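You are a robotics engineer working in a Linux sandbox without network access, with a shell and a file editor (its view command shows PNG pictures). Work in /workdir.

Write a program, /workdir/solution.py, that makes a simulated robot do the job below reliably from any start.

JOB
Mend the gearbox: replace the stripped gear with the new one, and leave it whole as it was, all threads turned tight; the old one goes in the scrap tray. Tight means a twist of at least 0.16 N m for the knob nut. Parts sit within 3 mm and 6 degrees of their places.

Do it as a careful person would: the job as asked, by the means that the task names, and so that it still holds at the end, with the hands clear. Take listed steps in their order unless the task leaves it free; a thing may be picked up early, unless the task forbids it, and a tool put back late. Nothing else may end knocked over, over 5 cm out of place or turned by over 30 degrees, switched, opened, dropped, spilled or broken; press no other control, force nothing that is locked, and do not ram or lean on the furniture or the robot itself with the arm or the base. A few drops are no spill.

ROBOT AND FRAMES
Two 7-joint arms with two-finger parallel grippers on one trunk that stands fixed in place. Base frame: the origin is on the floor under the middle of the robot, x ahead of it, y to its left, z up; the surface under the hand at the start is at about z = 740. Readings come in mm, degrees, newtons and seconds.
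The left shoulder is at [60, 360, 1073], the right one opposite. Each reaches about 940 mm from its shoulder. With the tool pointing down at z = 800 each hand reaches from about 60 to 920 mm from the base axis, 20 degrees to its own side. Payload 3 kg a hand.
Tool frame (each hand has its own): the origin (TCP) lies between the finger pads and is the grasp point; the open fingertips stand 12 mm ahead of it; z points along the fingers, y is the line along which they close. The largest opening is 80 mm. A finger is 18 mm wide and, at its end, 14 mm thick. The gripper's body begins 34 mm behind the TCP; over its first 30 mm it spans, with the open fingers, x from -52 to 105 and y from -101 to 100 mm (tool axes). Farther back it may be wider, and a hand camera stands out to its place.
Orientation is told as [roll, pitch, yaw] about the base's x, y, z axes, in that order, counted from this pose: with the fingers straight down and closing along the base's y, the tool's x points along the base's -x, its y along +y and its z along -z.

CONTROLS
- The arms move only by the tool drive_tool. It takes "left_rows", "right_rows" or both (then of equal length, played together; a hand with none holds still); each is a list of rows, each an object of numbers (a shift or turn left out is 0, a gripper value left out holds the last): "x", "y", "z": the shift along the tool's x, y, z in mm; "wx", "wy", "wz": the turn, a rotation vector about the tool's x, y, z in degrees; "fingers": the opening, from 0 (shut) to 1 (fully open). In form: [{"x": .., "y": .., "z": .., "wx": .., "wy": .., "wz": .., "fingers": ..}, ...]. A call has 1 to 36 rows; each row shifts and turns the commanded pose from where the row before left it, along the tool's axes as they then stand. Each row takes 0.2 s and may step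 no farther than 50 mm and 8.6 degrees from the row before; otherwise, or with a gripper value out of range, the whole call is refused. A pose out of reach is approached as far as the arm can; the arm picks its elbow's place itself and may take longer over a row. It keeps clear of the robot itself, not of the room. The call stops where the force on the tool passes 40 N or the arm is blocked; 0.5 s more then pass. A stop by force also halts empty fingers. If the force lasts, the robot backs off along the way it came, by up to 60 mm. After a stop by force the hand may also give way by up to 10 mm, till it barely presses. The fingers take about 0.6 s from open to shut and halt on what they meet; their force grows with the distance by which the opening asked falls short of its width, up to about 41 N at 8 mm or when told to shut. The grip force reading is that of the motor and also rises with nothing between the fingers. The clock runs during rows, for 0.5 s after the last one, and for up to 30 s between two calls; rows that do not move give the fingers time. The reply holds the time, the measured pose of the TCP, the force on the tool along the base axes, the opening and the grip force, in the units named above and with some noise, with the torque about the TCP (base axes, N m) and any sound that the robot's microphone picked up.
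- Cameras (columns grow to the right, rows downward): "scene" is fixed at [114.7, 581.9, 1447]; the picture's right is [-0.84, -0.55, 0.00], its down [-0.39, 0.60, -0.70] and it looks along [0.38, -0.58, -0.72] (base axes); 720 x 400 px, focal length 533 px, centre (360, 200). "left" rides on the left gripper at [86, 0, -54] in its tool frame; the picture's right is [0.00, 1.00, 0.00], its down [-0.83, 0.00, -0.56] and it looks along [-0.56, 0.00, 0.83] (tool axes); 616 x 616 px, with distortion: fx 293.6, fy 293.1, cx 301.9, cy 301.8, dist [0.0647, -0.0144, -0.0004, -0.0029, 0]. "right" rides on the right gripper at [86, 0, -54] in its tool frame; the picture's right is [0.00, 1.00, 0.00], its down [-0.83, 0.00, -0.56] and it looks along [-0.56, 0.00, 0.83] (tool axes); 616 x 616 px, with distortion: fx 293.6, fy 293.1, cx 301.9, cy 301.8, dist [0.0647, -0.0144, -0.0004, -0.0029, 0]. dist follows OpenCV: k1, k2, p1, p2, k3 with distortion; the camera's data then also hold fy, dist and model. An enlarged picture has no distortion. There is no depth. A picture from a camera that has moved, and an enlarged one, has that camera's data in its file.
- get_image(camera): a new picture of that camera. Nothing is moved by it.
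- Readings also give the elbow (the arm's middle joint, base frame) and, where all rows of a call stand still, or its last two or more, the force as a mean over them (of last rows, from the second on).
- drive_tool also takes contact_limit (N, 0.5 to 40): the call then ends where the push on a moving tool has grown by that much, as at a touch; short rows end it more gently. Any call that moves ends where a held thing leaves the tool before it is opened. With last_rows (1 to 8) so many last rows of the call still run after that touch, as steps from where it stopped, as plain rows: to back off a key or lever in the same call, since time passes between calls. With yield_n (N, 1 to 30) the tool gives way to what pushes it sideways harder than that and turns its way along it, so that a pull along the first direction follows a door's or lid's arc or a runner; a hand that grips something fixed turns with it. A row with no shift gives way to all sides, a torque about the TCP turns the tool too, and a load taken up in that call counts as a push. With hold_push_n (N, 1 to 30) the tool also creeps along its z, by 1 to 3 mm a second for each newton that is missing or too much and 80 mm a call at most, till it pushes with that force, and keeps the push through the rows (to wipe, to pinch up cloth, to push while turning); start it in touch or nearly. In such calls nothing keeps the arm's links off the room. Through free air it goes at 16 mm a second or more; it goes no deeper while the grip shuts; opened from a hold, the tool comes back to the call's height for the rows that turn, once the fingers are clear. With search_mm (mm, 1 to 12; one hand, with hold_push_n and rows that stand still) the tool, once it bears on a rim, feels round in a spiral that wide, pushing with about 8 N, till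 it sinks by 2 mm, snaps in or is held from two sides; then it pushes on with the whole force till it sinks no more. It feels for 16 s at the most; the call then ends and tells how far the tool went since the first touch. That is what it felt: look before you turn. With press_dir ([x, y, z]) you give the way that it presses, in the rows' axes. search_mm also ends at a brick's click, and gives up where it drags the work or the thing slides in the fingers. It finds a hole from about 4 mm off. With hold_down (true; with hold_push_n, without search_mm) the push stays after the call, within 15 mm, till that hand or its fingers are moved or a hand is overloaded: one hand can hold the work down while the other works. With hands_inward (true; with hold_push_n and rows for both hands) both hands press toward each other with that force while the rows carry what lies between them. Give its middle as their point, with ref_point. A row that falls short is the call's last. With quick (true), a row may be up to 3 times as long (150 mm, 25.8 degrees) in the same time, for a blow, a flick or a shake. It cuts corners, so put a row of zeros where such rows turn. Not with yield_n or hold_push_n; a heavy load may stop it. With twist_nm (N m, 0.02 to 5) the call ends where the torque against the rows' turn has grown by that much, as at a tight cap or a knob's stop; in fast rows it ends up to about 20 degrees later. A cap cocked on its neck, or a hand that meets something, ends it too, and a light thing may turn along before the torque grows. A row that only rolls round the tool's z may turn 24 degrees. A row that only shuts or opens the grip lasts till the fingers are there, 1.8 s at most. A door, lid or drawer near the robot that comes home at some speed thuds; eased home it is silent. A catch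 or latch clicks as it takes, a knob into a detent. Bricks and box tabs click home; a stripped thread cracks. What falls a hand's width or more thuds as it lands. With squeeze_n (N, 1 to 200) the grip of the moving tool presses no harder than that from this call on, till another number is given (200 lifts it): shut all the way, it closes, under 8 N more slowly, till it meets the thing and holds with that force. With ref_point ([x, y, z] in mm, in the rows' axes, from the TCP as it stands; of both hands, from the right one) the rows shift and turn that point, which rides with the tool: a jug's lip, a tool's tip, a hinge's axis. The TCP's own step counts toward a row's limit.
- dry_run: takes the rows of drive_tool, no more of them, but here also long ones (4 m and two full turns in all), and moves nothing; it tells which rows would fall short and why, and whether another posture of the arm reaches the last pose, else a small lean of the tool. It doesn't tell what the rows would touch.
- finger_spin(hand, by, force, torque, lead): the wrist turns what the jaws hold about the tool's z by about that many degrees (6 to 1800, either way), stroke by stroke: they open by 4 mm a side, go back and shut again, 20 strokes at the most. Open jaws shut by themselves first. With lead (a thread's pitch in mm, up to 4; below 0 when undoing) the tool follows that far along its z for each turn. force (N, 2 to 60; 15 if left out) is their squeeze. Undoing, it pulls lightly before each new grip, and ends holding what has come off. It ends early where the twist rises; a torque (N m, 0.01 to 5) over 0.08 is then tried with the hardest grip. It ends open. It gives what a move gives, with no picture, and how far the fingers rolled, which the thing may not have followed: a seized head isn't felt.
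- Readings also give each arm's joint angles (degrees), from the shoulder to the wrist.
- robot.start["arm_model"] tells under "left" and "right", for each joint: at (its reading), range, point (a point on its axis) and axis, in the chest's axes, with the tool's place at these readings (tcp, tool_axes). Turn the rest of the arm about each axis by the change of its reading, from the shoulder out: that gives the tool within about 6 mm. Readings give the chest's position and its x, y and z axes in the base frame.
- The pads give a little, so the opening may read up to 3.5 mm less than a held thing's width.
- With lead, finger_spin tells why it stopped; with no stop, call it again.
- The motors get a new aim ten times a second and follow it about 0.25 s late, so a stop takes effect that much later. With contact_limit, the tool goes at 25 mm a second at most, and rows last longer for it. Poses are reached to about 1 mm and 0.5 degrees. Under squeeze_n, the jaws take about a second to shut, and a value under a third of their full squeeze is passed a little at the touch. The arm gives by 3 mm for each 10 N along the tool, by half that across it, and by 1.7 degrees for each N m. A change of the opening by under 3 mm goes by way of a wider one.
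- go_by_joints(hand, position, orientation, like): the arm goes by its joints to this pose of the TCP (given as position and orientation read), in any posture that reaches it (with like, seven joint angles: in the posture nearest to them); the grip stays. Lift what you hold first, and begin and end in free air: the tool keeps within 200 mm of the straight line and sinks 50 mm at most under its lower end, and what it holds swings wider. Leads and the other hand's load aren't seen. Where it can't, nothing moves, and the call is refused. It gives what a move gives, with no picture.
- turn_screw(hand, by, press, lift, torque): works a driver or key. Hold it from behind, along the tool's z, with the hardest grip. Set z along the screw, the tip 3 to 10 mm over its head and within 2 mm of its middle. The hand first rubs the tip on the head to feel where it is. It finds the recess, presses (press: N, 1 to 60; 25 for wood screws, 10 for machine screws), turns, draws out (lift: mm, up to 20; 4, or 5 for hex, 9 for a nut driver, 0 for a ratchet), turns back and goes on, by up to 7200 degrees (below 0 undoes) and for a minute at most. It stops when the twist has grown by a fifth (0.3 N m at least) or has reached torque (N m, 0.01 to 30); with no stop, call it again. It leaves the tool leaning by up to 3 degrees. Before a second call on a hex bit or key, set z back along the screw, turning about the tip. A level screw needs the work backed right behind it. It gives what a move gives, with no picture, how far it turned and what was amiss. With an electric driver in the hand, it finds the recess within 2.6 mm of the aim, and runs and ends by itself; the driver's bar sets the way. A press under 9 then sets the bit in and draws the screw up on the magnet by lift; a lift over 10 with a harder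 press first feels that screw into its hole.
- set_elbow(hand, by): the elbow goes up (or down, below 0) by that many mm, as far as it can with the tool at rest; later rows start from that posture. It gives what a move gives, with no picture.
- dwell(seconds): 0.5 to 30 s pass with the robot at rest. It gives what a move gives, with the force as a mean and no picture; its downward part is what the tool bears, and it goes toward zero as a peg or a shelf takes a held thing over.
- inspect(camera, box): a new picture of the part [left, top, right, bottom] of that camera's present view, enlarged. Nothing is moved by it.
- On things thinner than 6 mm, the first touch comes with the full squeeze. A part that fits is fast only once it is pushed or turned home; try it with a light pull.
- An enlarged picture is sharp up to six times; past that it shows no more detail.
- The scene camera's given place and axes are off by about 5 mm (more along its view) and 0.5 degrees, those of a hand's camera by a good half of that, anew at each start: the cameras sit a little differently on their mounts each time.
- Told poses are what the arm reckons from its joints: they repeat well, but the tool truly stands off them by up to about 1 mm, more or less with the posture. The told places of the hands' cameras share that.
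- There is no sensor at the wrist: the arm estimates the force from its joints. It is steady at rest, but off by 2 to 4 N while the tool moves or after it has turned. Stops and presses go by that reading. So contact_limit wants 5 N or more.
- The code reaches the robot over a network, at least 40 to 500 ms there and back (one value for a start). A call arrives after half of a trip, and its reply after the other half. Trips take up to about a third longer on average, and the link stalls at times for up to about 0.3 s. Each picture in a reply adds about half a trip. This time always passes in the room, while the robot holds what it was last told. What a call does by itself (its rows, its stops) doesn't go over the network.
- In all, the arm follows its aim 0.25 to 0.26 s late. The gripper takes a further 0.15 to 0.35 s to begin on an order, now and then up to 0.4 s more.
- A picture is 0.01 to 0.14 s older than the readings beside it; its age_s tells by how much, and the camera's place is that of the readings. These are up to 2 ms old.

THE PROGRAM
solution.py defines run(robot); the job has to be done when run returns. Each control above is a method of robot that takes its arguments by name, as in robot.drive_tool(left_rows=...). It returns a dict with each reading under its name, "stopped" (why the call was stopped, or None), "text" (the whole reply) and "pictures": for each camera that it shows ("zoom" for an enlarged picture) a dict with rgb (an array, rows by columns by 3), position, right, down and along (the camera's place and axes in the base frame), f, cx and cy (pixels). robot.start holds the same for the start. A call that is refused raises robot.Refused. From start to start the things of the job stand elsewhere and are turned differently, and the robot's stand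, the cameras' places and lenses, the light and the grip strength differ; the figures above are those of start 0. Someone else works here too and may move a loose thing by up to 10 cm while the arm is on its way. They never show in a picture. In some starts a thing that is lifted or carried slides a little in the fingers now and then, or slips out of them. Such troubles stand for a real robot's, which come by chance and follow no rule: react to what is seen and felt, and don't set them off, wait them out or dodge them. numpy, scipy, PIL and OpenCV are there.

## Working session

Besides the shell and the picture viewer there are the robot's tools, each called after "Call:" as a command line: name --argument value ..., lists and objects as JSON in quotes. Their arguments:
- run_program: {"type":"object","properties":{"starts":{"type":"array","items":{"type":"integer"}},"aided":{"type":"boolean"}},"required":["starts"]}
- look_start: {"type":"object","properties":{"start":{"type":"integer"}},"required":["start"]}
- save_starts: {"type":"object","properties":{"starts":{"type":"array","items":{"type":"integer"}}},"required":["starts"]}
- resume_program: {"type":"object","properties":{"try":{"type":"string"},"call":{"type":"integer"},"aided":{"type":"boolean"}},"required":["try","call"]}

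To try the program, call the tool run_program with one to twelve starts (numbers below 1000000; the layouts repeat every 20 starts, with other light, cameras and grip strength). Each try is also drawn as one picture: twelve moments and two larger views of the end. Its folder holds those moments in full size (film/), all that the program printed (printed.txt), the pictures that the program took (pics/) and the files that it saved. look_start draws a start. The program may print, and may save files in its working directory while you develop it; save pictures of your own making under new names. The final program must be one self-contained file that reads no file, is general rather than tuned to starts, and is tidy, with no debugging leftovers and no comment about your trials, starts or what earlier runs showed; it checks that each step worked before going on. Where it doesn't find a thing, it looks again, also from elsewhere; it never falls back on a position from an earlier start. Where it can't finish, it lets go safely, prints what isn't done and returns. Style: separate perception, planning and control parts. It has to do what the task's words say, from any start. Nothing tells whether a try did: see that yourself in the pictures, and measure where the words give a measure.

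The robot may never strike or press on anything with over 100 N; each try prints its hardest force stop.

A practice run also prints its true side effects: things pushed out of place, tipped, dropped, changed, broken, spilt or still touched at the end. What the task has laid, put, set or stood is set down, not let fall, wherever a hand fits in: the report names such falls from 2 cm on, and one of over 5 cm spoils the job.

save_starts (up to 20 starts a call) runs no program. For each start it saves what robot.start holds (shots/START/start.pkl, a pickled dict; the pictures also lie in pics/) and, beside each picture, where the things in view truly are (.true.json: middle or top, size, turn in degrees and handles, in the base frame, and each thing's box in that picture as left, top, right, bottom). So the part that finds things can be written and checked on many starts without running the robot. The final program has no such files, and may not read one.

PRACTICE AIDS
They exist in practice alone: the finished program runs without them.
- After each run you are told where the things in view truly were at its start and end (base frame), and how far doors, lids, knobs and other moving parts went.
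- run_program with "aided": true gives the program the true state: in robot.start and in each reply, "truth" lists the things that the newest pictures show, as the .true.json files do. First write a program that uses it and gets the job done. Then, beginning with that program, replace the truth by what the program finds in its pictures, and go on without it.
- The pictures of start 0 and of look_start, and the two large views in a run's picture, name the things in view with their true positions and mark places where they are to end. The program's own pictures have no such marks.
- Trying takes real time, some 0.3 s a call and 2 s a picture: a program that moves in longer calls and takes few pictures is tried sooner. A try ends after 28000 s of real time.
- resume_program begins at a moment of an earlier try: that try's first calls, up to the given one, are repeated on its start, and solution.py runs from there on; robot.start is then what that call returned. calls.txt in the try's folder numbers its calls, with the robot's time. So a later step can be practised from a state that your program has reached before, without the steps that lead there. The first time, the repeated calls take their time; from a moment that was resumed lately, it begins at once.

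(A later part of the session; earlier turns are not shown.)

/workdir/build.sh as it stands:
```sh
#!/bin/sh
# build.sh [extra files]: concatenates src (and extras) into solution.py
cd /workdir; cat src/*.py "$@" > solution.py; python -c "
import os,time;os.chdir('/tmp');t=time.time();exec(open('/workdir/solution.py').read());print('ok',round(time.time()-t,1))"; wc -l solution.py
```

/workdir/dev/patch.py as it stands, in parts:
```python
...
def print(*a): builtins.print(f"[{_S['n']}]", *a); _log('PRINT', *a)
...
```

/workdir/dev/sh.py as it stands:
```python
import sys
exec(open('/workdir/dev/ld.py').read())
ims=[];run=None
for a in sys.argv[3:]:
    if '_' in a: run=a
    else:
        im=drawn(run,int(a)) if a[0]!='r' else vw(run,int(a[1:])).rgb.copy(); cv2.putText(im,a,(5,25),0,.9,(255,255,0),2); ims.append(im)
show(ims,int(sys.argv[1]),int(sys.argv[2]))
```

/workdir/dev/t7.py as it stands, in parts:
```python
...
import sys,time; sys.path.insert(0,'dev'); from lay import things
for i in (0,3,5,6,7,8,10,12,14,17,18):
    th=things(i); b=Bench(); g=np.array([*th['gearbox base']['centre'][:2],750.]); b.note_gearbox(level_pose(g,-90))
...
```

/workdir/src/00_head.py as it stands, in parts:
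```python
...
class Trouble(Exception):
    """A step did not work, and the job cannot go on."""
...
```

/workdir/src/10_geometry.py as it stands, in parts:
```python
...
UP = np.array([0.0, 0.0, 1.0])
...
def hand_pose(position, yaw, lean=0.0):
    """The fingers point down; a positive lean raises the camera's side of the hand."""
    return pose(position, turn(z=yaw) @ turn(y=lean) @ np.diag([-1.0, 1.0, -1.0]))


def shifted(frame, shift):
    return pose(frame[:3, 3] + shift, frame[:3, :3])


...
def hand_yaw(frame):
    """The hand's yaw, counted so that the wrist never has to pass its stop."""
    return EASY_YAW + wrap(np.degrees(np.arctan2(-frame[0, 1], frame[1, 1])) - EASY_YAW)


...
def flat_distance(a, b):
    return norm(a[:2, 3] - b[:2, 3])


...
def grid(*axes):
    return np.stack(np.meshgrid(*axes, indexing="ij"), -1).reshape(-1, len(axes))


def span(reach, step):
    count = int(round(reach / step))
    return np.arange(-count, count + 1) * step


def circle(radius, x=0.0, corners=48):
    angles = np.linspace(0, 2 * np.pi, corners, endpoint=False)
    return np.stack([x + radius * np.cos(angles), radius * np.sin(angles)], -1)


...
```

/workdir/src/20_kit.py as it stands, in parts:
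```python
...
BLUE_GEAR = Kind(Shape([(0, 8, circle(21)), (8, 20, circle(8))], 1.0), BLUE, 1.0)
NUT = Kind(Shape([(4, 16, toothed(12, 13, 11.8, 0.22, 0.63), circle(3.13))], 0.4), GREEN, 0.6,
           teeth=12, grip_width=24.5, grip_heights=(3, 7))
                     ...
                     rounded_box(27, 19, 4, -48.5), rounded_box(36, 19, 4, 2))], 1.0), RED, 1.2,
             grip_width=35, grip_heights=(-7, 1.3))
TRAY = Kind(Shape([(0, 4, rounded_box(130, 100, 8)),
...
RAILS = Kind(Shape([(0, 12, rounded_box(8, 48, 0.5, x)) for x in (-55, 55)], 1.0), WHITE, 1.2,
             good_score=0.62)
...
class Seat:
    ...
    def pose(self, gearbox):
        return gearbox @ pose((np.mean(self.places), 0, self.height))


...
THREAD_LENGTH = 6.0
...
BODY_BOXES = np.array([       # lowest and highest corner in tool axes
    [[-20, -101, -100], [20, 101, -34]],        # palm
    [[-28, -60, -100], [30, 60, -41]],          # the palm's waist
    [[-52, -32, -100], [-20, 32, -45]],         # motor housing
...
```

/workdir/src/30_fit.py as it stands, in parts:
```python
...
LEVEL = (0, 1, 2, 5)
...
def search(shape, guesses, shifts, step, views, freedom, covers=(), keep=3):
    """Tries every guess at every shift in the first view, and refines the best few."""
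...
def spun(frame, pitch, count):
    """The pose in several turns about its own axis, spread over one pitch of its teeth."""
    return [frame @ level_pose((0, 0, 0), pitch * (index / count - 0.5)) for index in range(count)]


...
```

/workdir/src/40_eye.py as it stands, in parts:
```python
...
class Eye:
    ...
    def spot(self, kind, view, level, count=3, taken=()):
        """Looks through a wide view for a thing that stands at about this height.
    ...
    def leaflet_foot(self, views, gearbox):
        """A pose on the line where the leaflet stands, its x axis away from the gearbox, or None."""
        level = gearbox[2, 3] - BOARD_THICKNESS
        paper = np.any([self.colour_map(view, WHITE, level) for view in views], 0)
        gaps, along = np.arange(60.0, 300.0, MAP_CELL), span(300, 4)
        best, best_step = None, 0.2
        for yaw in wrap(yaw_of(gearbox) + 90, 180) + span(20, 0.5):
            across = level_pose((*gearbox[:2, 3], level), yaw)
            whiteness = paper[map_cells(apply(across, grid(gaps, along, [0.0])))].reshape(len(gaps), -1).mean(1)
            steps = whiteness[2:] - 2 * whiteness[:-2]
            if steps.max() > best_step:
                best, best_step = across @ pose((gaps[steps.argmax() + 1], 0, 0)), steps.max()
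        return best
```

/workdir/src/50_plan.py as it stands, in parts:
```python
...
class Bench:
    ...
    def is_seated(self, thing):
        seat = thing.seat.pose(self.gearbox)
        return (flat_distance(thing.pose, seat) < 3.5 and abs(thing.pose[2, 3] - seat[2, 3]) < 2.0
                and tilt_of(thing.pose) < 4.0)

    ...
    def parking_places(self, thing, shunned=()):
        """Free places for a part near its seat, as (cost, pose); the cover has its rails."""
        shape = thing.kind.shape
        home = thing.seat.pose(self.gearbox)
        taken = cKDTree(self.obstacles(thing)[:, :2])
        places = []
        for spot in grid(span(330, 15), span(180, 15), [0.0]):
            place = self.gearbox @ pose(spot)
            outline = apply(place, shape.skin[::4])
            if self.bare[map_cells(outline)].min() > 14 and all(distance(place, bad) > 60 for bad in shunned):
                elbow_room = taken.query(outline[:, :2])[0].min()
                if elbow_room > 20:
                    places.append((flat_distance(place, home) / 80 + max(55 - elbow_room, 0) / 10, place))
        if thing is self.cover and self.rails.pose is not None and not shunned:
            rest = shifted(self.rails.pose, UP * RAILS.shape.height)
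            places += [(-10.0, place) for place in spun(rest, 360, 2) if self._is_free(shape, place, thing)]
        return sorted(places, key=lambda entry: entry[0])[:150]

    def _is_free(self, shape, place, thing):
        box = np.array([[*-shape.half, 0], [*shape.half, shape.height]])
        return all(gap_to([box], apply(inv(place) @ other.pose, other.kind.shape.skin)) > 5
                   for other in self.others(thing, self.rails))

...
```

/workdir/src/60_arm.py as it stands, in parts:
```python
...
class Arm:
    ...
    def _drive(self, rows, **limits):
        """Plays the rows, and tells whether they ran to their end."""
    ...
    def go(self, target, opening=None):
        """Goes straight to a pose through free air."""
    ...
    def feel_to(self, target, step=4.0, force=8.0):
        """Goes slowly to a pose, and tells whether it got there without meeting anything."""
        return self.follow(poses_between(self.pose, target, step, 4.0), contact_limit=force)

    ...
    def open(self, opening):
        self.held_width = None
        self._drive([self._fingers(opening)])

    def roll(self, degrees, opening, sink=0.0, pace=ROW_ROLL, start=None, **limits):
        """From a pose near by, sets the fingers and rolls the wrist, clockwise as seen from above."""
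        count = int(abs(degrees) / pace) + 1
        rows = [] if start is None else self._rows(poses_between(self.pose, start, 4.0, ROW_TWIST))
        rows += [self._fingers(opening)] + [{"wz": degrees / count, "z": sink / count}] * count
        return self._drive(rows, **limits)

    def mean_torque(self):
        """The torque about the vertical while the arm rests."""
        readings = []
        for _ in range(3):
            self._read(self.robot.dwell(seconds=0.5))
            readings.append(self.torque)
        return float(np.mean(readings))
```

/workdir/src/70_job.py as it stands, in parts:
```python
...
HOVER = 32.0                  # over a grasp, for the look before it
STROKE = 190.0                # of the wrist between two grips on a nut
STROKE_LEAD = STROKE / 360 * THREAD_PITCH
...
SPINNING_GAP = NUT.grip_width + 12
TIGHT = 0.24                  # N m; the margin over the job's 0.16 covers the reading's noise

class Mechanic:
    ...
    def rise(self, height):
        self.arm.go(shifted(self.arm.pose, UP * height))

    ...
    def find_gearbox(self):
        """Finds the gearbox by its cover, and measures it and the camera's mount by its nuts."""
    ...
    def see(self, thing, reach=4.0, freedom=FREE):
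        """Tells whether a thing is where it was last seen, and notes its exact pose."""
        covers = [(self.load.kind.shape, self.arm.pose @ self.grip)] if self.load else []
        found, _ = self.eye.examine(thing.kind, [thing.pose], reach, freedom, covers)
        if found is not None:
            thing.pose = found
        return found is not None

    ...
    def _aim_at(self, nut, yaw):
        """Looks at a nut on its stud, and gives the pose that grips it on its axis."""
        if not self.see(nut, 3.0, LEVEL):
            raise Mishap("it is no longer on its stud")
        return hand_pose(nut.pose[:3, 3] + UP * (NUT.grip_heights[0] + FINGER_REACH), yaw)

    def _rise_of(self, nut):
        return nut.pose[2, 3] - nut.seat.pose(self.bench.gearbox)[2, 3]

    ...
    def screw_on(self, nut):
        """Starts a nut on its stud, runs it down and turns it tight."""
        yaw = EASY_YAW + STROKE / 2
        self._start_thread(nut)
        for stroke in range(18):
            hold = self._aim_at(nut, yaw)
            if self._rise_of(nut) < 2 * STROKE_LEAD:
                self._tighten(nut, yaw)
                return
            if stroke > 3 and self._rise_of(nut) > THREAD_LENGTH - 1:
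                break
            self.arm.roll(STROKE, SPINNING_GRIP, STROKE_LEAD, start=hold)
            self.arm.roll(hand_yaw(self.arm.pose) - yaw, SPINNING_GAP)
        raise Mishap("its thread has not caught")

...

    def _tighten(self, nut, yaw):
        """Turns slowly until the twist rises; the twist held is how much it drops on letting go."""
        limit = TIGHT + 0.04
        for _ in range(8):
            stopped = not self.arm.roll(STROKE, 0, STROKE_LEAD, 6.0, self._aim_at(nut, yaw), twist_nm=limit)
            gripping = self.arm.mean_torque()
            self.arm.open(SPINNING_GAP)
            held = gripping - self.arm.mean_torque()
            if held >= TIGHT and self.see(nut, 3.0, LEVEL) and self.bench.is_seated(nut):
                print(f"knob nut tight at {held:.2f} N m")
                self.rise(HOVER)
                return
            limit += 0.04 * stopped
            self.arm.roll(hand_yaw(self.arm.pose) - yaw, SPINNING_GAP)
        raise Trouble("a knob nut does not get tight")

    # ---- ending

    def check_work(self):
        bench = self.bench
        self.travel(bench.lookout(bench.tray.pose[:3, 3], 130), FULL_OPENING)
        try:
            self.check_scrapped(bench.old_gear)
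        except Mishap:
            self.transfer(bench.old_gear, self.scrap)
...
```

```bash
cd /workdir && python - <<'E'
def sub(f,*pairs):
    s=open(f).read()
    for a,b in pairs:
        assert s.count(a)==1,(f,a,s.count(a)); s=s.replace(a,b)
    open(f,'w').write(s)
open('dev/sub.py','w').write('''def sub(f,*pairs):
    f='/workdir/'+f; s=open(f).read()
    for a,b in pairs:
        assert s.count(a)==1,(f,a,s.count(a)); s=s.replace(a,b)
    open(f,'w').write(s)
''')
sub('src/40_eye.py',("        gaps, along = np.arange(60.0","        paper = cv2.medianBlur(paper.astype(np.uint8), 5)\n        gaps, along = np.arange(60.0"))
sub('src/20_kit.py',("grip_heights=(-7, 1.3)","grip_heights=(-3, 1.3)"),("(4, 16, toothed","(3.95, 16, toothed"),("circle(3.13)","circle(3.15)"),
 ("    [[-20, -101, -100], [20, 101, -34]],        # palm\n","    [[-17, -101, -100], [17, 101, -34]],        # palm\n    [[-21, -75, -100], [21, 75, -34]],\n"))
sub('src/50_plan.py',('''            rest = shifted(self.rails.pose, UP * RAILS.shape.height)
            places += [(-10.0, place) for place in spun(rest, 360, 2) if self._is_free(shape, place, thing)]
''','''            for spot in grid(span(27, 9), span(10, 5), [RAILS.shape.height]):
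                rest = self.rails.pose @ pose(spot)
                if self._is_free(shape, rest, thing):
                    places += [(norm(spot[:2] / [30, 10]) - 5, place) for place in spun(rest, 360, 2)]
'''))
sub('dev/t7.py',('-118','-96'),("(0,3,5,6,7,8,10,12,14,17,18)","(0,3,7,10,12,17,18)"))
E
python dev/t7.py 2>&1 | tail -9
```

```text
0 [0,80,81]/-90/0>[15,165,15]/-90/0h107 [0,-80,81]/-90/0>[-105,-150,15]/-90/0h107 [0,0,70]/-90/0>[-120,7,21]/-90/0h96 [0,-36,72]/-90/0>[-135,-240,22]/-90/0h110 [0,-5,62]/-90/0>[15,-235,26]/-90/0h108 NEW [-62,226,22]/-90/0>[0,-5,62]/-90/0 room 47.9 0.8
3 [0,165,15]/-90/0 [-105,-150,15]/-90/0 [-125,7,21]/-90/0 [-135,-240,22]/-90/0 [15,-235,26]/-90/0 NEW [-85,114,22]/-90/0>[0,-5,62]/-90/0 room 9.4 0.8
7 [45,195,15]/-90/0 [-105,-150,15]/-90/0 [-120,7,21]/-90/0 [-135,-240,22]/-90/0 [15,-235,26]/-90/0 NEW [-15,129,23]/-90/14>[0,-5,63]/-90/14 room 9.3 0.9
10 [0,165,15]/-90/0 [-90,-150,15]/-90/0 [-120,7,21]/-90/0 [-75,-255,22]/-90/0 [43,-159,26]/-90/0 NEW [19,253,22]/-90/0>[0,-5,62]/-90/0 room 55.5 0.8
12 [0,165,15]/-90/0 [-150,-150,15]/-90/0 [-120,7,21]/-90/0 [-30,-300,22]/-90/0 [-6,-171,26]/-120/0 NEW [95,-22,22]/-30/0>[0,-5,62]/-90/0 room 10.1 0.8
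17 [0,165,15]/-90/0 [-105,-150,15]/-90/0 [-120,7,21]/-90/0 [-135,-240,22]/-90/0 [15,-235,26]/-90/0 NEW [90,-10,22]/-30/0>[0,-5,62]/-90/0 room 9.5 0.8
18 [0,165,15]/-90/0 [-105,-165,15]/-90/0 [-120,7,21]/-90/0 [-105,-270,22]/-90/0 [17,-178,26]/-105/0 NEW [-99,156,22]/-90/0>[0,-5,62]/-90/0 room 39.5 0.8
```

```bash
cd /workdir && python - <<'E'
exec(open('dev/sub.py').read())
sub('src/50_plan.py',("                    places.append((flat_distance(place, home) / 80 + max(55 - elbow_room, 0) / 10, place))","                    way = flat_distance(place, home) + 1.3 * abs(spot[1])\n                    places.append((way / 80 + max(45 - elbow_room, 0) / 10, place))"))
E
cat > dev/exp_tq.py <<'E'
def _run(robot):
    m=Mechanic(robot); m.find_gearbox(); a=m.arm; nut=m.bench.nuts[0]
    a.go(hand_pose(nut.pose[:3,3]+UP*47,5),36); a.feel_to(m._aim_at(nut,5),5,10)
    out=[]
    for deg in [-60,10,10,10,10,10,10,10,10,15,15,20,30,40,60,90,120,180]:
        h=m._aim_at(nut,5); tr=[t for t in _S['truth'] if t['name']=='knob nut' and 'centre' in t]
        y0=hand_yaw(a.pose); a.roll(deg,0,0,6.0,h); g=a.mean_torque(); y1=hand_yaw(a.pose); a.open(36); o=a.mean_torque()
        print(deg,'before',[(t['yaw'],t['centre'][2]) for t in tr][:1],'turned %.1f Tz %.2f %.2f held %.2f'%(5-y1,g,o,g-o))
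E
./build.sh dev/patch.py dev/exp_tq.py
```

```text
[0] ok 0.5
1611 solution.py
```

Call:
run_program --starts '[0]' --aided true

```text
start 0: the program ran to its end; ended at 254 s after 188 calls; force stops 0; side effects: none; picture: runs/010_start0/film.png
truly, at the start (base frame, mm): blue gear middle [463.0, 124.0, 789.0], turned -90.0 degrees; new gear middle [401.0, 326.0, 759.0], turned -96.0 degrees; orange gear middle [463.0, 64.0, 812.0], turned -90.0 degrees; gearbox cover middle [463.0, 100.0, 813.0], turned -90.0 degrees; knob nut middle [463.0, 180.0, 824.0], turned -90.0 degrees; knob nut middle [463.0, 20.0, 824.0], turned -90.0 degrees; stripped gear middle [463.0, 95.0, 799.0], turned -90.0 degrees; scrap tray top [478.0, -135.0, 754.0], turned -90.0 degrees; gearbox base middle [463.0, 100.0, 786.0], turned -90.0 degrees; scrap tray middle [478.0, -135.0, 763.0], turned -90.0 degrees; gearbox repair board middle [428.0, 100.0, 751.0], turned -90.0 degrees; gearbox leaflet middle [699.0, 63.0, 873.0], turned -89.0 degrees; controller leaflet middle [932.0, -205.0, 873.0], turned -90.0 degrees; cup leaflet middle [932.0, 410.0, 873.0], turned -90.0 degrees
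truly, at the end (base frame, mm): blue gear middle [463.0, 123.0, 789.0], turned -90.0 degrees; new gear middle [401.0, 325.0, 759.0], turned -96.0 degrees; orange gear middle [463.0, 63.0, 812.0], turned -90.0 degrees; gearbox cover middle [463.0, 99.0, 813.0], turned -90.0 degrees; knob nut middle [463.0, 179.0, 824.0], turned -152.0 degrees; stripped gear middle [463.0, 94.0, 799.0], turned -90.0 degrees; scrap tray top [478.0, -136.0, 754.0], turned -90.0 degrees; gearbox base middle [463.0, 99.0, 786.0], turned -90.0 degrees; gearbox repair board middle [428.0, 99.0, 751.0], turned -90.0 degrees; gearbox leaflet middle [699.0, 63.0, 873.0], turned -89.0 degrees; scrap tray middle [478.0, -136.0, 763.0], turned -90.0 degrees; black patch lead middle [548.0, -643.0, 743.0]; black patch plug middle [649.0, -598.0, 746.0], turned -90.0 degrees
[34] -60 before [(-90.0, 824.0)] turned -59.9 Tz 0.04 0.02 held 0.02
[43] 10 before [(-30.0, 824.0)] turned 9.9 Tz -0.02 0.03 held -0.05
[52] 10 before [(-39.0, 824.0)] turned 9.8 Tz -0.08 0.03 held -0.11
[61] 10 before [(-49.0, 824.0)] turned 10.1 Tz 0.02 -0.07 held 0.09
[70] 10 before [(-59.0, 824.0)] turned 10.0 Tz -0.08 -0.15 held 0.07
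[79] 10 before [(-72.0, 824.0)] turned 10.2 Tz 0.02 0.05 held -0.03
[88] 10 before [(-82.0, 824.0)] turned 9.6 Tz 0.03 0.07 held -0.04
[97] 10 before [(-92.0, 824.0)] turned 9.6 Tz 0.01 -0.02 held 0.03
[106] 10 before [(-102.0, 824.0)] turned 10.0 Tz 0.23 0.03 held 0.20
[115] 15 before [(-112.0, 824.0)] turned 14.8 Tz 0.15 -0.01 held 0.16
[124] 15 before [(-122.0, 824.0)] turned 14.9 Tz 0.10 -0.02 held 0.11
[133] 20 before [(-123.0, 824.0)] turned 19.9 Tz 0.06 0.01 held 0.05
[142] 30 before [(-127.0, 824.0)] turned 29.9 Tz 0.34 -0.11 held 0.46
[151] 40 before [(-136.0, 824.0)] turned 40.0 Tz 0.22 0.06 held 0.16
[160] 60 before [(-146.0, 824.0)] turned 60.2 Tz 0.06 -0.23 held 0.30
[169] 90 before [(-146.0, 824.0)] turned 90.2 Tz 0.23 -0.05 held 0.28
[178] 120 before [(-148.0, 824.0)] turned 120.5 Tz -0.10 -0.26 held 0.16
[188] 180 before [(-149.0, 824.0)] turned 179.7 Tz 0.15 -0.12 held 0.27
```

```bash
cd /workdir && python - <<'E'
import re
out=''
for l in open('runs/010_start0/log.txt'):
    m=re.search(r'^(\d+) t\S+ (\w+).*\] \[.*, (\S+)\] F .*Tz (\S+) w (\S+) g (\S+)',l)
    if m and int(m[1])>26:
        if m[2]=='roll': out+=f'\n{m[1]} w{m[5]} g{m[6]} yaw{m[3]}:'
        if m[2]=='open': out+=f' | yaw{m[3]}'
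        out+=' '+m[4]
print(out)
E
python dev/sh.py 3 400 010_start0 125 161 179 2>&1 | tail -1; grep -c . runs/010_start0/log.txt; grep -i -E 'sound|crack' runs/010_start0/log.txt | head -3
```

```text
27 w25.0 g40.5 yaw64.9: 0.06 0.05 0.03 0.04 | yaw64.9 0.02 0.01 0.02 0.03
36 w24.6 g41.2 yaw-4.9: 0.01 -0.02 -0.02 -0.01 | yaw-4.9 0.06 0.05 0.03 0.02
45 w25.4 g41.4 yaw-4.8: -0.11 -0.1 -0.05 -0.08 | yaw-4.8 0.01 0.03 0.03 0.04
54 w25.0 g41.4 yaw-5.1: 0.04 0.02 0.03 0.02 | yaw-5.1 -0.06 -0.06 -0.08 -0.07
63 w23.4 g40.9 yaw-5.0: -0.06 -0.07 -0.08 -0.09 | yaw-5.0 -0.15 -0.15 -0.14 -0.16
72 w24.6 g40.9 yaw-5.2: 0.02 0.02 0.02 0.01 | yaw-5.2 0.03 0.06 0.06 0.03
81 w25.0 g40.5 yaw-4.5: 0.11 0.04 0.02 0.02 | yaw-5.1 0.03 0.07 0.07 0.07
90 w25.0 g40.9 yaw-4.5: 0.14 0.04 -0.02 0.0 | yaw-4.6 0.01 -0.02 -0.04 -0.01
99 w24.2 g40.4 yaw-4.7: 0.39 0.3 0.2 0.19 | yaw-5.0 0.0 0.03 0.02 0.04
108 w23.4 g40.9 yaw-9.3: 0.33 0.17 0.18 0.09 | yaw-9.8 0.01 0.0 0.01 -0.04
117 w23.8 g41.1 yaw-9.6: 0.26 0.19 -0.01 0.11 | yaw-9.9 -0.04 -0.03 0.0 -0.02
126 w23.8 g40.7 yaw-14.2: 0.39 0.16 0.06 -0.05 | yaw-14.9 -0.08 -0.03 0.03 0.03
135 w23.8 g40.9 yaw-24.1: 0.52 0.47 0.39 0.17 | yaw-24.8 -0.13 -0.11 -0.12 -0.11
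144 w23.8 g41.1 yaw-34.1: 0.67 0.29 0.11 0.25 | yaw-34.9 0.03 0.04 0.06 0.08
153 w25.4 g40.9 yaw-54.9: 0.17 0.01 0.09 0.09 | yaw-55.2 -0.23 -0.25 -0.22 -0.23
162 w23.8 g40.5 yaw-84.5: 0.44 0.19 0.24 0.26 | yaw-85.1 -0.1 -0.06 -0.05 -0.05
171 w25.0 g41.1 yaw-115.1: -0.02 -0.06 -0.14 -0.1 | yaw-115.5 -0.21 -0.23 -0.27 -0.27
180 w25.4 g41.2 yaw-104.8: 0.19
181 w23.8 g41.3 yaw-174.3: 0.24 0.19 0.2 0.07 | yaw-175.2 -0.13 -0.12 -0.14 -0.1
206
```

```bash
cd /workdir && python - <<'E'
exec(open('dev/sub.py').read())
s=open('src/70_job.py').read()
a=s.index('    def _tighten'); b=s.index('    # ---- ending')
s=s[:a]+'''    def _tighten(self, nut, yaw):
        """Turns slowly until the twist rises, and measures the twist that the nut then bears."""
        for _ in range(10):
            self.arm.roll(STROKE, 0, STROKE_LEAD, 6.0, self._aim_at(nut, yaw), twist_nm=TIGHT + 0.04)
            twist = self.arm.twist_and_release(6.0, SPINNING_GAP)
            if twist >= TIGHT and self.see(nut, 3.0, LEVEL) and self.bench.is_seated(nut):
                print(f"knob nut: tight at {twist:.2f} N m")
                self.rise(HOVER)
                return
            self.arm.roll(hand_yaw(self.arm.pose) - yaw, SPINNING_GAP)
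        raise Trouble("a knob nut does not get tight")

'''+s[b:]
open('src/70_job.py','w').write(s)
sub('src/70_job.py',("TIGHT = 0.24 ","TIGHT = 0.22 "),
("            if self._rise_of(nut) < 2 * STROKE_LEAD:\n","            nearly_down = (stroke + 2) * STROKE_LEAD > THREAD_LENGTH\n            if self._rise_of(nut) < STROKE_LEAD * (2 if nearly_down else 1):\n"))
s=open('src/60_arm.py').read()
s=s[:s.index('    def mean_torque')]+'''    def twist_and_release(self, degrees, opening):
        """Rolls a little further and lets go; returns the twist that was let go, free of drift."""
        self._drive([{"wz": degrees}])
        loaded = self.torque
        self.open(opening)
        return loaded - self.torque


'''
open('src/60_arm.py','w').write(s)
E
./build.sh dev/patch.py
```

```text
[0] ok 0.4
1599 solution.py
```

Call:
run_program --starts '[1,7,12,13,14,5]' --aided true

```text
start 1: the program ran to its end; ended at 290 s after 185 calls; force stops 0; side effects: none; picture: runs/011_start1/film.png
truly, at the start (base frame, mm): blue gear middle [513.0, 124.0, 789.0], turned -90.0 degrees; new gear middle [485.0, 324.0, 759.0], turned -132.0 degrees; orange gear middle [513.0, 64.0, 812.0], turned -90.0 degrees; gearbox cover middle [513.0, 100.0, 813.0], turned -90.0 degrees; knob nut middle [513.0, 180.0, 824.0], turned -90.0 degrees; knob nut middle [513.0, 20.0, 824.0], turned -90.0 degrees; stripped gear middle [513.0, 95.0, 799.0], turned -90.0 degrees; scrap tray top [513.0, -71.0, 754.0], turned -8.0 degrees; scrap tray middle [513.0, -71.0, 763.0], turned -8.0 degrees; gearbox base middle [513.0, 100.0, 786.0], turned -90.0 degrees; gearbox repair board middle [478.0, 100.0, 751.0], turned -90.0 degrees; gearbox leaflet middle [764.0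, 85.0, 873.0], turned -92.0 degrees
truly, at the end (base frame, mm): blue gear middle [513.0, 124.0, 789.0], turned -90.0 degrees; new gear middle [485.0, 324.0, 759.0], turned -132.0 degrees; orange gear middle [513.0, 64.0, 812.0], turned -90.0 degrees; gearbox cover middle [393.0, 250.0, 752.0], turned -90.0 degrees; knob nut middle [543.0, 265.0, 758.0], turned -157.0 degrees; knob nut middle [513.0, -184.0, 758.0], turned -131.0 degrees; stripped gear middle [513.0, 95.0, 799.0], turned -90.0 degrees; scrap tray top [513.0, -71.0, 754.0], turned -8.0 degrees; gearbox base middle [513.0, 100.0, 786.0], turned -90.0 degrees; gearbox repair board middle [478.0, 100.0, 751.0], turned -90.0 degrees; black patch lead middle [599.0, -643.0, 743.0]; scrap tray middle [513.0, -71.0, 763.0], turned -8.0 degrees
[178] Stopped: there is no free place for the cover. Not done: take off the cover; take out the orange gear; lay the stripped gear in the scrap tray; fit the new gear; put the orange gear back; put the cover back; screw the first knob nut tight; screw the second knob nut tight; check the finished work.

start 7: the program ran to its end; ended at 735 s after 484 calls; force stops 0; side effects: none; picture: runs/011_start7/film.png
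truly, at the start (base frame, mm): blue gear middle [463.0, 224.0, 789.0], turned -90.0 degrees; new gear middle [448.0, 329.0, 759.0], turned -81.0 degrees; orange gear middle [463.0, 164.0, 812.0], turned -90.0 degrees; gearbox cover middle [463.0, 200.0, 813.0], turned -90.0 degrees; knob nut middle [463.0, 280.0, 824.0], turned -90.0 degrees; knob nut middle [463.0, 120.0, 824.0], turned -90.0 degrees; stripped gear middle [463.0, 195.0, 799.0], turned -90.0 degrees; scrap tray top [478.0, -35.0, 754.0], turned -90.0 degrees; scrap tray middle [478.0, -35.0, 763.0], turned -90.0 degrees; gearbox base middle [463.0, 200.0, 786.0], turned -90.0 degrees; gearbox repair board middle [428.0, 200.0, 751.0], turned -90.0 degrees; gearbox leaflet middle [703.0, 114.0, 873.0], turned -91.0 degrees
truly, at the end (base frame, mm): blue gear middle [463.0, 225.0, 789.0], turned -90.0 degrees; new gear middle [463.0, 196.0, 799.0], turned -79.0 degrees; orange gear middle [463.0, 164.0, 812.0], turned -84.0 degrees; gearbox cover middle [464.0, 201.0, 813.0], turned -90.0 degrees; knob nut middle [464.0, 280.0, 824.0], turned -6.0 degrees; knob nut middle [463.0, 120.0, 824.0], turned 13.0 degrees; stripped gear middle [474.0, -36.0, 763.0], turned -90.0 degrees; scrap tray top [478.0, -35.0, 754.0], turned -90.0 degrees; gearbox base middle [463.0, 200.0, 786.0], turned -90.0 degrees; gearbox repair board middle [428.0, 200.0, 751.0], turned -90.0 degrees; gearbox leaflet middle [703.0, 114.0, 873.0], turned -91.0 degrees; scrap tray middle [478.0, -35.0, 763.0], turned -90.0 degrees; black patch lead middle [549.0, -543.0, 743.0]; black patch plug middle [649.0, -498.0, 746.0], turned -90.0 degrees; red patch lead middle [549.0, -688.0, 743.0]; black patch plug middle [649.0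, -588.0, 746.0], turned -90.0 degrees
[171] cover: it slipped out of the fingers; trying again
[401] knob nut: tight at 0.22 N m
[472] knob nut: tight at 0.27 N m
[482] The gearbox is mended, and the stripped gear lies in the scrap tray.

start 12: the program ran to its end; ended at 310 s after 190 calls; force stops 1, the hardest at 40 N; side effects: none; picture: runs/011_start12/film.png
truly, at the start (base frame, mm): blue gear middle [463.0, 124.0, 789.0], turned -90.0 degrees; new gear middle [558.0, 78.0, 759.0], turned -121.0 degrees; orange gear middle [463.0, 64.0, 812.0], turned -90.0 degrees; gearbox cover middle [463.0, 100.0, 813.0], turned -90.0 degrees; knob nut middle [463.0, 180.0, 824.0], turned -90.0 degrees; knob nut middle [463.0, 20.0, 824.0], turned -90.0 degrees; stripped gear middle [463.0, 95.0, 799.0], turned -90.0 degrees; scrap tray top [457.0, -71.0, 754.0], turned -12.0 degrees; scrap tray middle [457.0, -71.0, 763.0], turned -12.0 degrees; gearbox leaflet middle [716.0, 83.0, 873.0], turned -92.0 degrees; gearbox base middle [463.0, 100.0, 786.0], turned -90.0 degrees; cup leaflet middle [932.0, 410.0, 873.0], turned -90.0 degrees; gearbox repair board middle [428.0, 100.0, 751.0], turned -90.0 degrees; controller leaflet middle [932.0, -205.0, 873.0], turned -90.0 degrees
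truly, at the end (base frame, mm): blue gear middle [463.0, 123.0, 789.0], turned -90.0 degrees; new gear middle [558.0, 77.0, 759.0], turned -121.0 degrees; orange gear middle [463.0, 63.0, 812.0], turned -89.0 degrees; gearbox cover middle [356.0, 249.0, 752.0], turned -90.0 degrees; knob nut middle [463.0, 264.0, 758.0], turned -158.0 degrees; knob nut middle [465.0, -186.0, 758.0], turned -112.0 degrees; stripped gear middle [463.0, 94.0, 799.0], turned -90.0 degrees; scrap tray top [457.0, -72.0, 754.0], turned -12.0 degrees; gearbox base middle [463.0, 99.0, 786.0], turned -90.0 degrees; gearbox repair board middle [428.0, 99.0, 751.0], turned -90.0 degrees; black patch lead middle [548.0, -643.0, 743.0]; black patch plug middle [649.0, -598.0, 746.0], turned -90.0 degrees; scrap tray middle [457.0, -72.0, 763.0], turned -12.0 degrees; gearbox leaflet middle [716.0, 83.0, 873.0], turned -92.0 degrees
[183] Stopped: there is no free place for the cover. Not done: take off the cover; take out the orange gear; lay the stripped gear in the scrap tray; fit the new gear; put the orange gear back; put the cover back; screw the first knob nut tight; screw the second knob nut tight; check the finished work.

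start 13: the program ran to its end; ended at 289 s after 185 calls; force stops 2, the hardest at 40 N; side effects: none; picture: runs/011_start13/film.png
truly, at the start (base frame, mm): blue gear middle [513.0, 124.0, 789.0], turned -90.0 degrees; new gear middle [516.0, 350.0, 759.0], turned 123.0 degrees; orange gear middle [513.0, 64.0, 812.0], turned -90.0 degrees; gearbox cover middle [513.0, 100.0, 813.0], turned -90.0 degrees; knob nut middle [513.0, 180.0, 824.0], turned -90.0 degrees; knob nut middle [513.0, 20.0, 824.0], turned -90.0 degrees; stripped gear middle [513.0, 95.0, 799.0], turned -90.0 degrees; scrap tray top [528.0, -135.0, 754.0], turned -90.0 degrees; scrap tray middle [528.0, -135.0, 763.0], turned -90.0 degrees; gearbox leaflet middle [759.0, 68.0, 873.0], turned -90.0 degrees; gearbox base middle [513.0, 100.0, 786.0], turned -90.0 degrees; gearbox repair board middle [478.0, 100.0, 751.0], turned -90.0 degrees; cup leaflet middle [982.0, 410.0, 873.0], turned -90.0 degrees; controller leaflet middle [982.0, -205.0, 873.0], turned -90.0 degrees
truly, at the end (base frame, mm): blue gear middle [513.0, 125.0, 789.0], turned -90.0 degrees; new gear middle [516.0, 350.0, 759.0], turned 124.0 degrees; orange gear middle [513.0, 65.0, 812.0], turned -92.0 degrees; gearbox cover middle [409.0, 249.0, 752.0], turned -90.0 degrees; knob nut middle [514.0, 266.0, 758.0], turned -67.0 degrees; knob nut middle [423.0, -35.0, 758.0], turned -60.0 degrees; stripped gear middle [513.0, 96.0, 799.0], turned -91.0 degrees; scrap tray top [528.0, -135.0, 754.0], turned -90.0 degrees; gearbox base middle [513.0, 101.0, 786.0], turned -90.0 degrees; gearbox repair board middle [478.0, 100.0, 751.0], turned -90.0 degrees; black patch lead middle [599.0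, -643.0, 743.0]; gearbox leaflet middle [759.0, 68.0, 873.0], turned -90.0 degrees
[177] Stopped: there is no free place for the cover. Not done: take off the cover; take out the orange gear; lay the stripped gear in the scrap tray; fit the new gear; put the orange gear back; put the cover back; screw the first knob nut tight; screw the second knob nut tight; check the finished work.

start 14: the program ran to its end; ended at 300 s after 177 calls; force stops 0; side effects: none; picture: runs/011_start14/film.png
truly, at the start (base frame, mm): blue gear middle [563.0, 24.0, 789.0], turned -90.0 degrees; new gear middle [544.0, 216.0, 759.0], turned -45.0 degrees; orange gear middle [563.0, -36.0, 812.0], turned -90.0 degrees; gearbox cover middle [563.0, 0.0, 813.0], turned -90.0 degrees; knob nut middle [563.0, 80.0, 824.0], turned -90.0 degrees; knob nut middle [563.0, -80.0, 824.0], turned -90.0 degrees; stripped gear middle [563.0, -5.0, 799.0], turned -90.0 degrees; scrap tray top [578.0, -235.0, 754.0], turned -90.0 degrees; scrap tray middle [578.0, -235.0, 763.0], turned -90.0 degrees; gearbox base middle [563.0, 0.0, 786.0], turned -90.0 degrees; gearbox repair board middle [528.0, 0.0, 751.0], turned -90.0 degrees; gearbox leaflet middle [807.0, 6.0, 873.0], turned -91.0 degrees
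truly, at the end (base frame, mm): blue gear middle [563.0, 23.0, 789.0], turned -90.0 degrees; new gear middle [544.0, 216.0, 759.0], turned -45.0 degrees; orange gear middle [564.0, -37.0, 812.0], turned -90.0 degrees; gearbox cover middle [425.0, -194.0, 752.0], turned -90.0 degrees; knob nut middle [609.0, 164.0, 758.0], turned -84.0 degrees; knob nut middle [473.0, -135.0, 758.0], turned -85.0 degrees; stripped gear middle [563.0, -6.0, 799.0], turned -90.0 degrees; scrap tray top [578.0, -235.0, 754.0], turned -90.0 degrees; scrap tray middle [578.0, -235.0, 763.0], turned -90.0 degrees; gearbox repair board middle [528.0, 0.0, 751.0], turned -90.0 degrees; gearbox base middle [563.0, -1.0, 786.0], turned -90.0 degrees; gearbox leaflet middle [807.0, 6.0, 873.0], turned -91.0 degrees
[175] Stopped: there is no free place for the cover. Not done: take off the cover; take out the orange gear; lay the stripped gear in the scrap tray; fit the new gear; put the orange gear back; put the cover back; screw the first knob nut tight; screw the second knob nut tight; check the finished work.
[177] The hand could not be taken clear: it slipped out of the fingers.

start 5: the program ran to its end; ended at 676 s after 481 calls; force stops 0; side effects: none; picture: runs/011_start5/film.png
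truly, at the start (base frame, mm): blue gear middle [463.0, 124.0, 789.0], turned -90.0 degrees; new gear middle [567.0, 205.0, 759.0], turned -145.0 degrees; orange gear middle [463.0, 64.0, 812.0], turned -90.0 degrees; gearbox cover middle [463.0, 100.0, 813.0], turned -90.0 degrees; knob nut middle [463.0, 180.0, 824.0], turned -90.0 degrees; knob nut middle [463.0, 20.0, 824.0], turned -90.0 degrees; stripped gear middle [463.0, 95.0, 799.0], turned -90.0 degrees; scrap tray top [478.0, -135.0, 754.0], turned -90.0 degrees; gearbox leaflet middle [717.0, 127.0, 873.0], turned -92.0 degrees; controller leaflet middle [932.0, -205.0, 873.0], turned -90.0 degrees; scrap tray middle [478.0, -135.0, 763.0], turned -90.0 degrees; gearbox base middle [463.0, 100.0, 786.0], turned -90.0 degrees; gearbox repair board middle [428.0, 100.0, 751.0], turned -90.0 degrees; cup leaflet middle [932.0, 410.0, 873.0], turned -90.0 degrees
truly, at the end (base frame, mm): blue gear middle [464.0, 123.0, 789.0], turned -91.0 degrees; new gear middle [464.0, 94.0, 799.0], turned 154.0 degrees; orange gear middle [464.0, 63.0, 812.0], turned -83.0 degrees; gearbox cover middle [463.0, 98.0, 813.0], turned -90.0 degrees; knob nut middle [464.0, 179.0, 824.0], turned -108.0 degrees; knob nut middle [464.0, 19.0, 824.0], turned -120.0 degrees; stripped gear middle [478.0, -137.0, 763.0], turned -88.0 degrees; scrap tray top [478.0, -136.0, 754.0], turned -90.0 degrees; gearbox base middle [464.0, 99.0, 786.0], turned -90.0 degrees; gearbox repair board middle [428.0, 99.0, 751.0], turned -90.0 degrees; gearbox leaflet middle [717.0, 127.0, 873.0], turned -92.0 degrees; scrap tray middle [478.0, -136.0, 763.0], turned -90.0 degrees; black patch lead middle [548.0, -643.0, 743.0]; black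 patch plug middle [649.0, -598.0, 746.0], turned -90.0 degrees
[400] knob nut: tight at 0.45 N m
[469] knob nut: tight at 0.46 N m
[479] The gearbox is mended, and the stripped gear lies in the scrap tray.
```

```bash
cd /workdir; cat > lg.sh <<'E'
#!/bin/sh
# lg.sh run from to [grep]
awk -v a=$2 -v b=$3 '{if($1+0>0)n=$1+0} n>=a&&n<=b' /workdir/runs/$1/log.txt | grep -E "${4:-.}" | sed -e 's/examine<//' -e 's/in_hand<see_load/hand/' -e 's/  */ /g' -e "s/('true', /T/" -e 's/\.0\([],)]\)/\1/g' -e 's/, /,/g' -e 's/ cpu0\.[0-9]//' -e 's/ t[0-9.]*\/[0-9]*//' -e 's/ j7 [-0-9.]*//' -e 's/stopped in row/row/' -e 's/(left hand)//' | cut -c1-${W:-175}
E
chmod +x lg.sh; for s in 1 7 12 13 14 5; do grep -o ' t[0-9.]*/[0-9]*' runs/011_start$s/log.txt | tail -1; done | tr '\n' ' '; echo; ./lg.sh 011_start13 150 170; ./lg.sh 011_start7 160 180; grep -h STOP runs/011_start1[23]/log.txt | cut -c1-260 | grep -v 'changed by'
```

```text
 t290.1/831  t735.4/1877  t310.2/868  t288.8/813  t300.2/829  t675.5/1965 
150 go<travel<take [515.1,101.9,852.1] [0,0,-90.2] F [-0.8,-2.9,0.1] Tz -0.07 w 53.6 g 0.0 
151 FIT see<take COVER [513.25,100.78,810.14] y-90.0 t0.4 s0.83 T[513,101,813],-90,0)
152 feel_to<_close_on<take [513.3,100.3,818.9] [-0.1,0.1,-89.8] F [0.7,1,0.4] Tz 0.09 w 53.6 g 0.1 
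153 FIT see<_close_on COVER [513.28,101,809.74] y-90.0 t0.2 s0.79 T[513,101,813],-90,0)
154 settle<_close_on<take [513.3,101.6,819.1] [-0.1,0.1,-89.7] F [0.4,0.8,0.6] Tz 0.05 w 53.6 g 0.2 
155 settle<_close_on<take [513.2,101.1,819.1] [0.3,-0.3,-90.2] F [0.6,0.7,0.6] Tz 0.03 w 53.6 g 0.0 
156 close<_close_on<take [513.2,101.1,818.8] [0.2,-0.3,-90.2] F [0.3,0.4,0.8] Tz 0.04 w 34.9 g 28.9 
157 feel_to<_lift<take [512.5,101.2,845] [0.3,-0.3,-90.2] F [1.4,0.8,-0.6] Tz -0.06 w 34.9 g 28.9 
158 FIT hand<_lift COVER [513.41,100.88,836.3] y-90.0 t0.6 s0.86 T[513,101,840],-90,0)
159 go<travel<park [408.6,250.1,845.3] [-0.4,0,-90.4] F [-0.1,1.1,-0.8] Tz -0.08 w 34.9 g 29.0 
160 go<travel<park [408,251.1,780.4] [-0.3,0,-90] F [0.6,1.7,-2.7] Tz 0.07 w 34.9 g 28.8 
161 FIT hand<_lower_onto COVER [408.18,250.64,771.11] y-89.8 t0.2 s0.89 T[408,251,775],-90,0)
162 feel_to<_lower_onto<park [408.9,250.9,762.2] [0,0,-89.9] F [-0.3,0.8,2.9] Tz 0.04 w 34.9 g 29.0 STOP row 8 : the force on the tool changed by as much as was asked; the com
163 feel_to<_lower_onto<park [409.1,250.8,762.4] [-0.4,-0.3,-90] F [0,-0.6,0.1] Tz -0.08 w 34.9 g 29.2 STOP row 2 : the force on the tool changed by as much as was asked; the 
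164 FIT hand<_lower_onto COVER [409.68,250.75,753.63] y-89.8 t0.3 s0.92 T[409,250,757],-90,0)
165 go<travel<park [408.9,251.2,779.7] [-0.4,-0.3,-89.9] F [0.5,-0.9,-1.3] Tz -0.14 w 34.9 g 29.0 
166 go<travel<park [423.4,310.9,780.2] [-0.2,-0.3,-90.5] F [-0.1,-2.5,0.5] Tz -0.16 w 34.9 g 29.0 
167 FIT hand<_lower_onto COVER [423.86,310.63,771.69] y-90.4 t0.4 s0.90 T[423,310,775],-90,0)
168 feel_to<_lower_onto<park [423.1,310.7,762.8] [-0.2,-0.6,-90.4] F [-0.8,1.6,-0.4] Tz 0.09 w 34.9 g 28.6 STOP row 8 : the force on the tool passed its limit at 40 N (the rea
169 feel_to<_lower_onto<park [423.5,310.6,762.5] [0.1,-0.7,-90.5] F [0.2,0.3,1.8] Tz 0.05 w 34.9 g 29.1 STOP row 2 : the force on the tool changed by as much as was asked; the
170 FIT hand<_lower_onto COVER [423.89,310.14,753.34] y-90.4 t0.7 s0.92 T[423,310,757],-90,0)
160 feel_to<_lower_onto<park [524.2,440.4,763.1] [-1.7,-0.1,-89.9] F [-0.5,-0.9,-0.1] Tz 0.15 w 34.8 g 29.8 STOP row 8 : the force on the tool changed by as much as was asked;
161 feel_to<_lower_onto<park [524.1,440.3,763.1] [-1.8,-0.1,-89.9] F [-1.4,-0.2,0.6] Tz -0.11 w 34.8 g 29.8 STOP row 2 : the force on the tool changed by as much as was asked;
162 FIT hand<_lower_onto COVER [524.2,439.89,754.54] y-89.8 t0.7 s0.94 T[524,440,758],-90,1)
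163 go<travel<park [523.5,440.7,847.6] [-1.8,-0.2,-89.8] F [-0.6,-0.2,-0.6] Tz -0.23 w 34.8 g 30.5 
164 go<travel<park [312.6,5.8,846.4] [-1.2,0.2,-90.2] F [-0.4,0.9,1.1] Tz -0.14 w 34.8 g 30.3 
165 go<travel<park [314.1,6.1,779.5] [-0.9,0,-90.1] F [-1,0.8,1.5] Tz -0.13 w 34.8 g 30.4 
166 FIT hand<_lower_onto COVER [314.43,5.98,770.81] y-90.1 t0.4 s0.92 T[314,6,774],-90,0)
167 feel_to<_lower_onto<park [313.3,5.4,762.8] [-0.9,0,-90.1] F [1.5,-0.5,0.2] Tz 0.05 w 34.8 g 30.0 STOP row 8 : the force on the tool changed by as much as was asked; the co
168 feel_to<_lower_onto<park [313.2,5.4,763] [-1.2,0,-90.1] F [-1.2,-0.2,0] Tz 0.02 w 34.8 g 30.1 STOP row 2 : the force on the tool changed by as much as was asked; the comma
169 FIT hand<_lower_onto COVER [313.58,5.01,754.21] y-90.1 t0.0 s0.94 T[313,5,758],-90,1)
170 go<travel<park [313.6,5.5,803.7] [-1.3,0.2,-90.1] F [-1.2,0.4,-1.2] Tz -0.18 w 27.0 g 0.1 
171 go<travel<park [317.3,28.7,803.7] [-1.3,0.2,-90] F [-1.4,1.4,-2.6] Tz 0.09 w 0.0 g 24.0 STOP row 3 : the held thing left the tool; the commanded pose is now the measured o
PRINT cover: it slipped out of the fingers; trying again
172 go<travel<seek [316.9,27.2,919.2] [-1.3,0.1,-90.1] F [-1,0.1,-1.6] Tz -0.09 w 0.0 g 23.6 
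173 go<travel<seek [317.4,31.3,918.9] [-0.1,0,-90] F [-2.1,-0.1,-2.3] Tz 0.02 w 79.5 g 0.1 
175 FIT spot<seek COVER [313.31,5.08,749.1] y-90.1 t0.0 s0.96 T[313,5,752],-90,0)
176 go<travel<take [313.3,5,919] [-0.1,0.1,-90.1] F [-2,1.2,-1] Tz -0.1 w 52.5 g 0.1 
177 go<travel<take [314,4.6,795.1] [0.1,0,-90] F [-1,0.1,-1.7] Tz -0.13 w 52.5 g 0.0 
178 FIT see<take COVER [313.34,5.06,748.99] y-90.2 t0.2 s0.95 T[313,5,752],-90,0)
179 feel_to<_close_on<take [313.4,5.6,762.2] [0.1,0,-90.1] F [-2.3,-1.2,1.5] Tz 0.12 w 52.5 g 0.1 
180 FIT see<_close_on COVER [313.21,5.24,748.8] y-90.1 t0.3 s0.94 T[313,5,752],-90,0)
186 t304.9/860 feel_to<put_down_by_feel<withdraw [358.8, 248.5, 763.1] [-0.1, 0.0, -89.9] F [1.2, -0.5, 0.5] Tz 0.01 w 34.7 g 36.1 j7 -52.7 STOP stopped in row 15 (left hand): the force on the tool passed its limit at 40 N (the readings are from after the stop
168 t262.1/752 feel_to<_lower_onto<park [423.1, 310.7, 762.8] [-0.2, -0.6, -90.4] F [-0.8, 1.6, -0.4] Tz 0.09 w 34.9 g 28.6 j7 -81.4 STOP stopped in row 8 (left hand): the force on the tool passed its limit at 40 N (the readings are from after the stop); the c
182 t284.5/808 open<_let_go<put_down_by_feel [409.0, 249.6, 762.1] [0.0, 0.0, -90.0] F [0.2, 0.3, 1.4] Tz 0.08 w 50.3 g 0.0 j7 -65.9 STOP stopped in row 1 (left hand): the force on the tool passed its limit at 40 N (the readings are from after the stop); the c
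```

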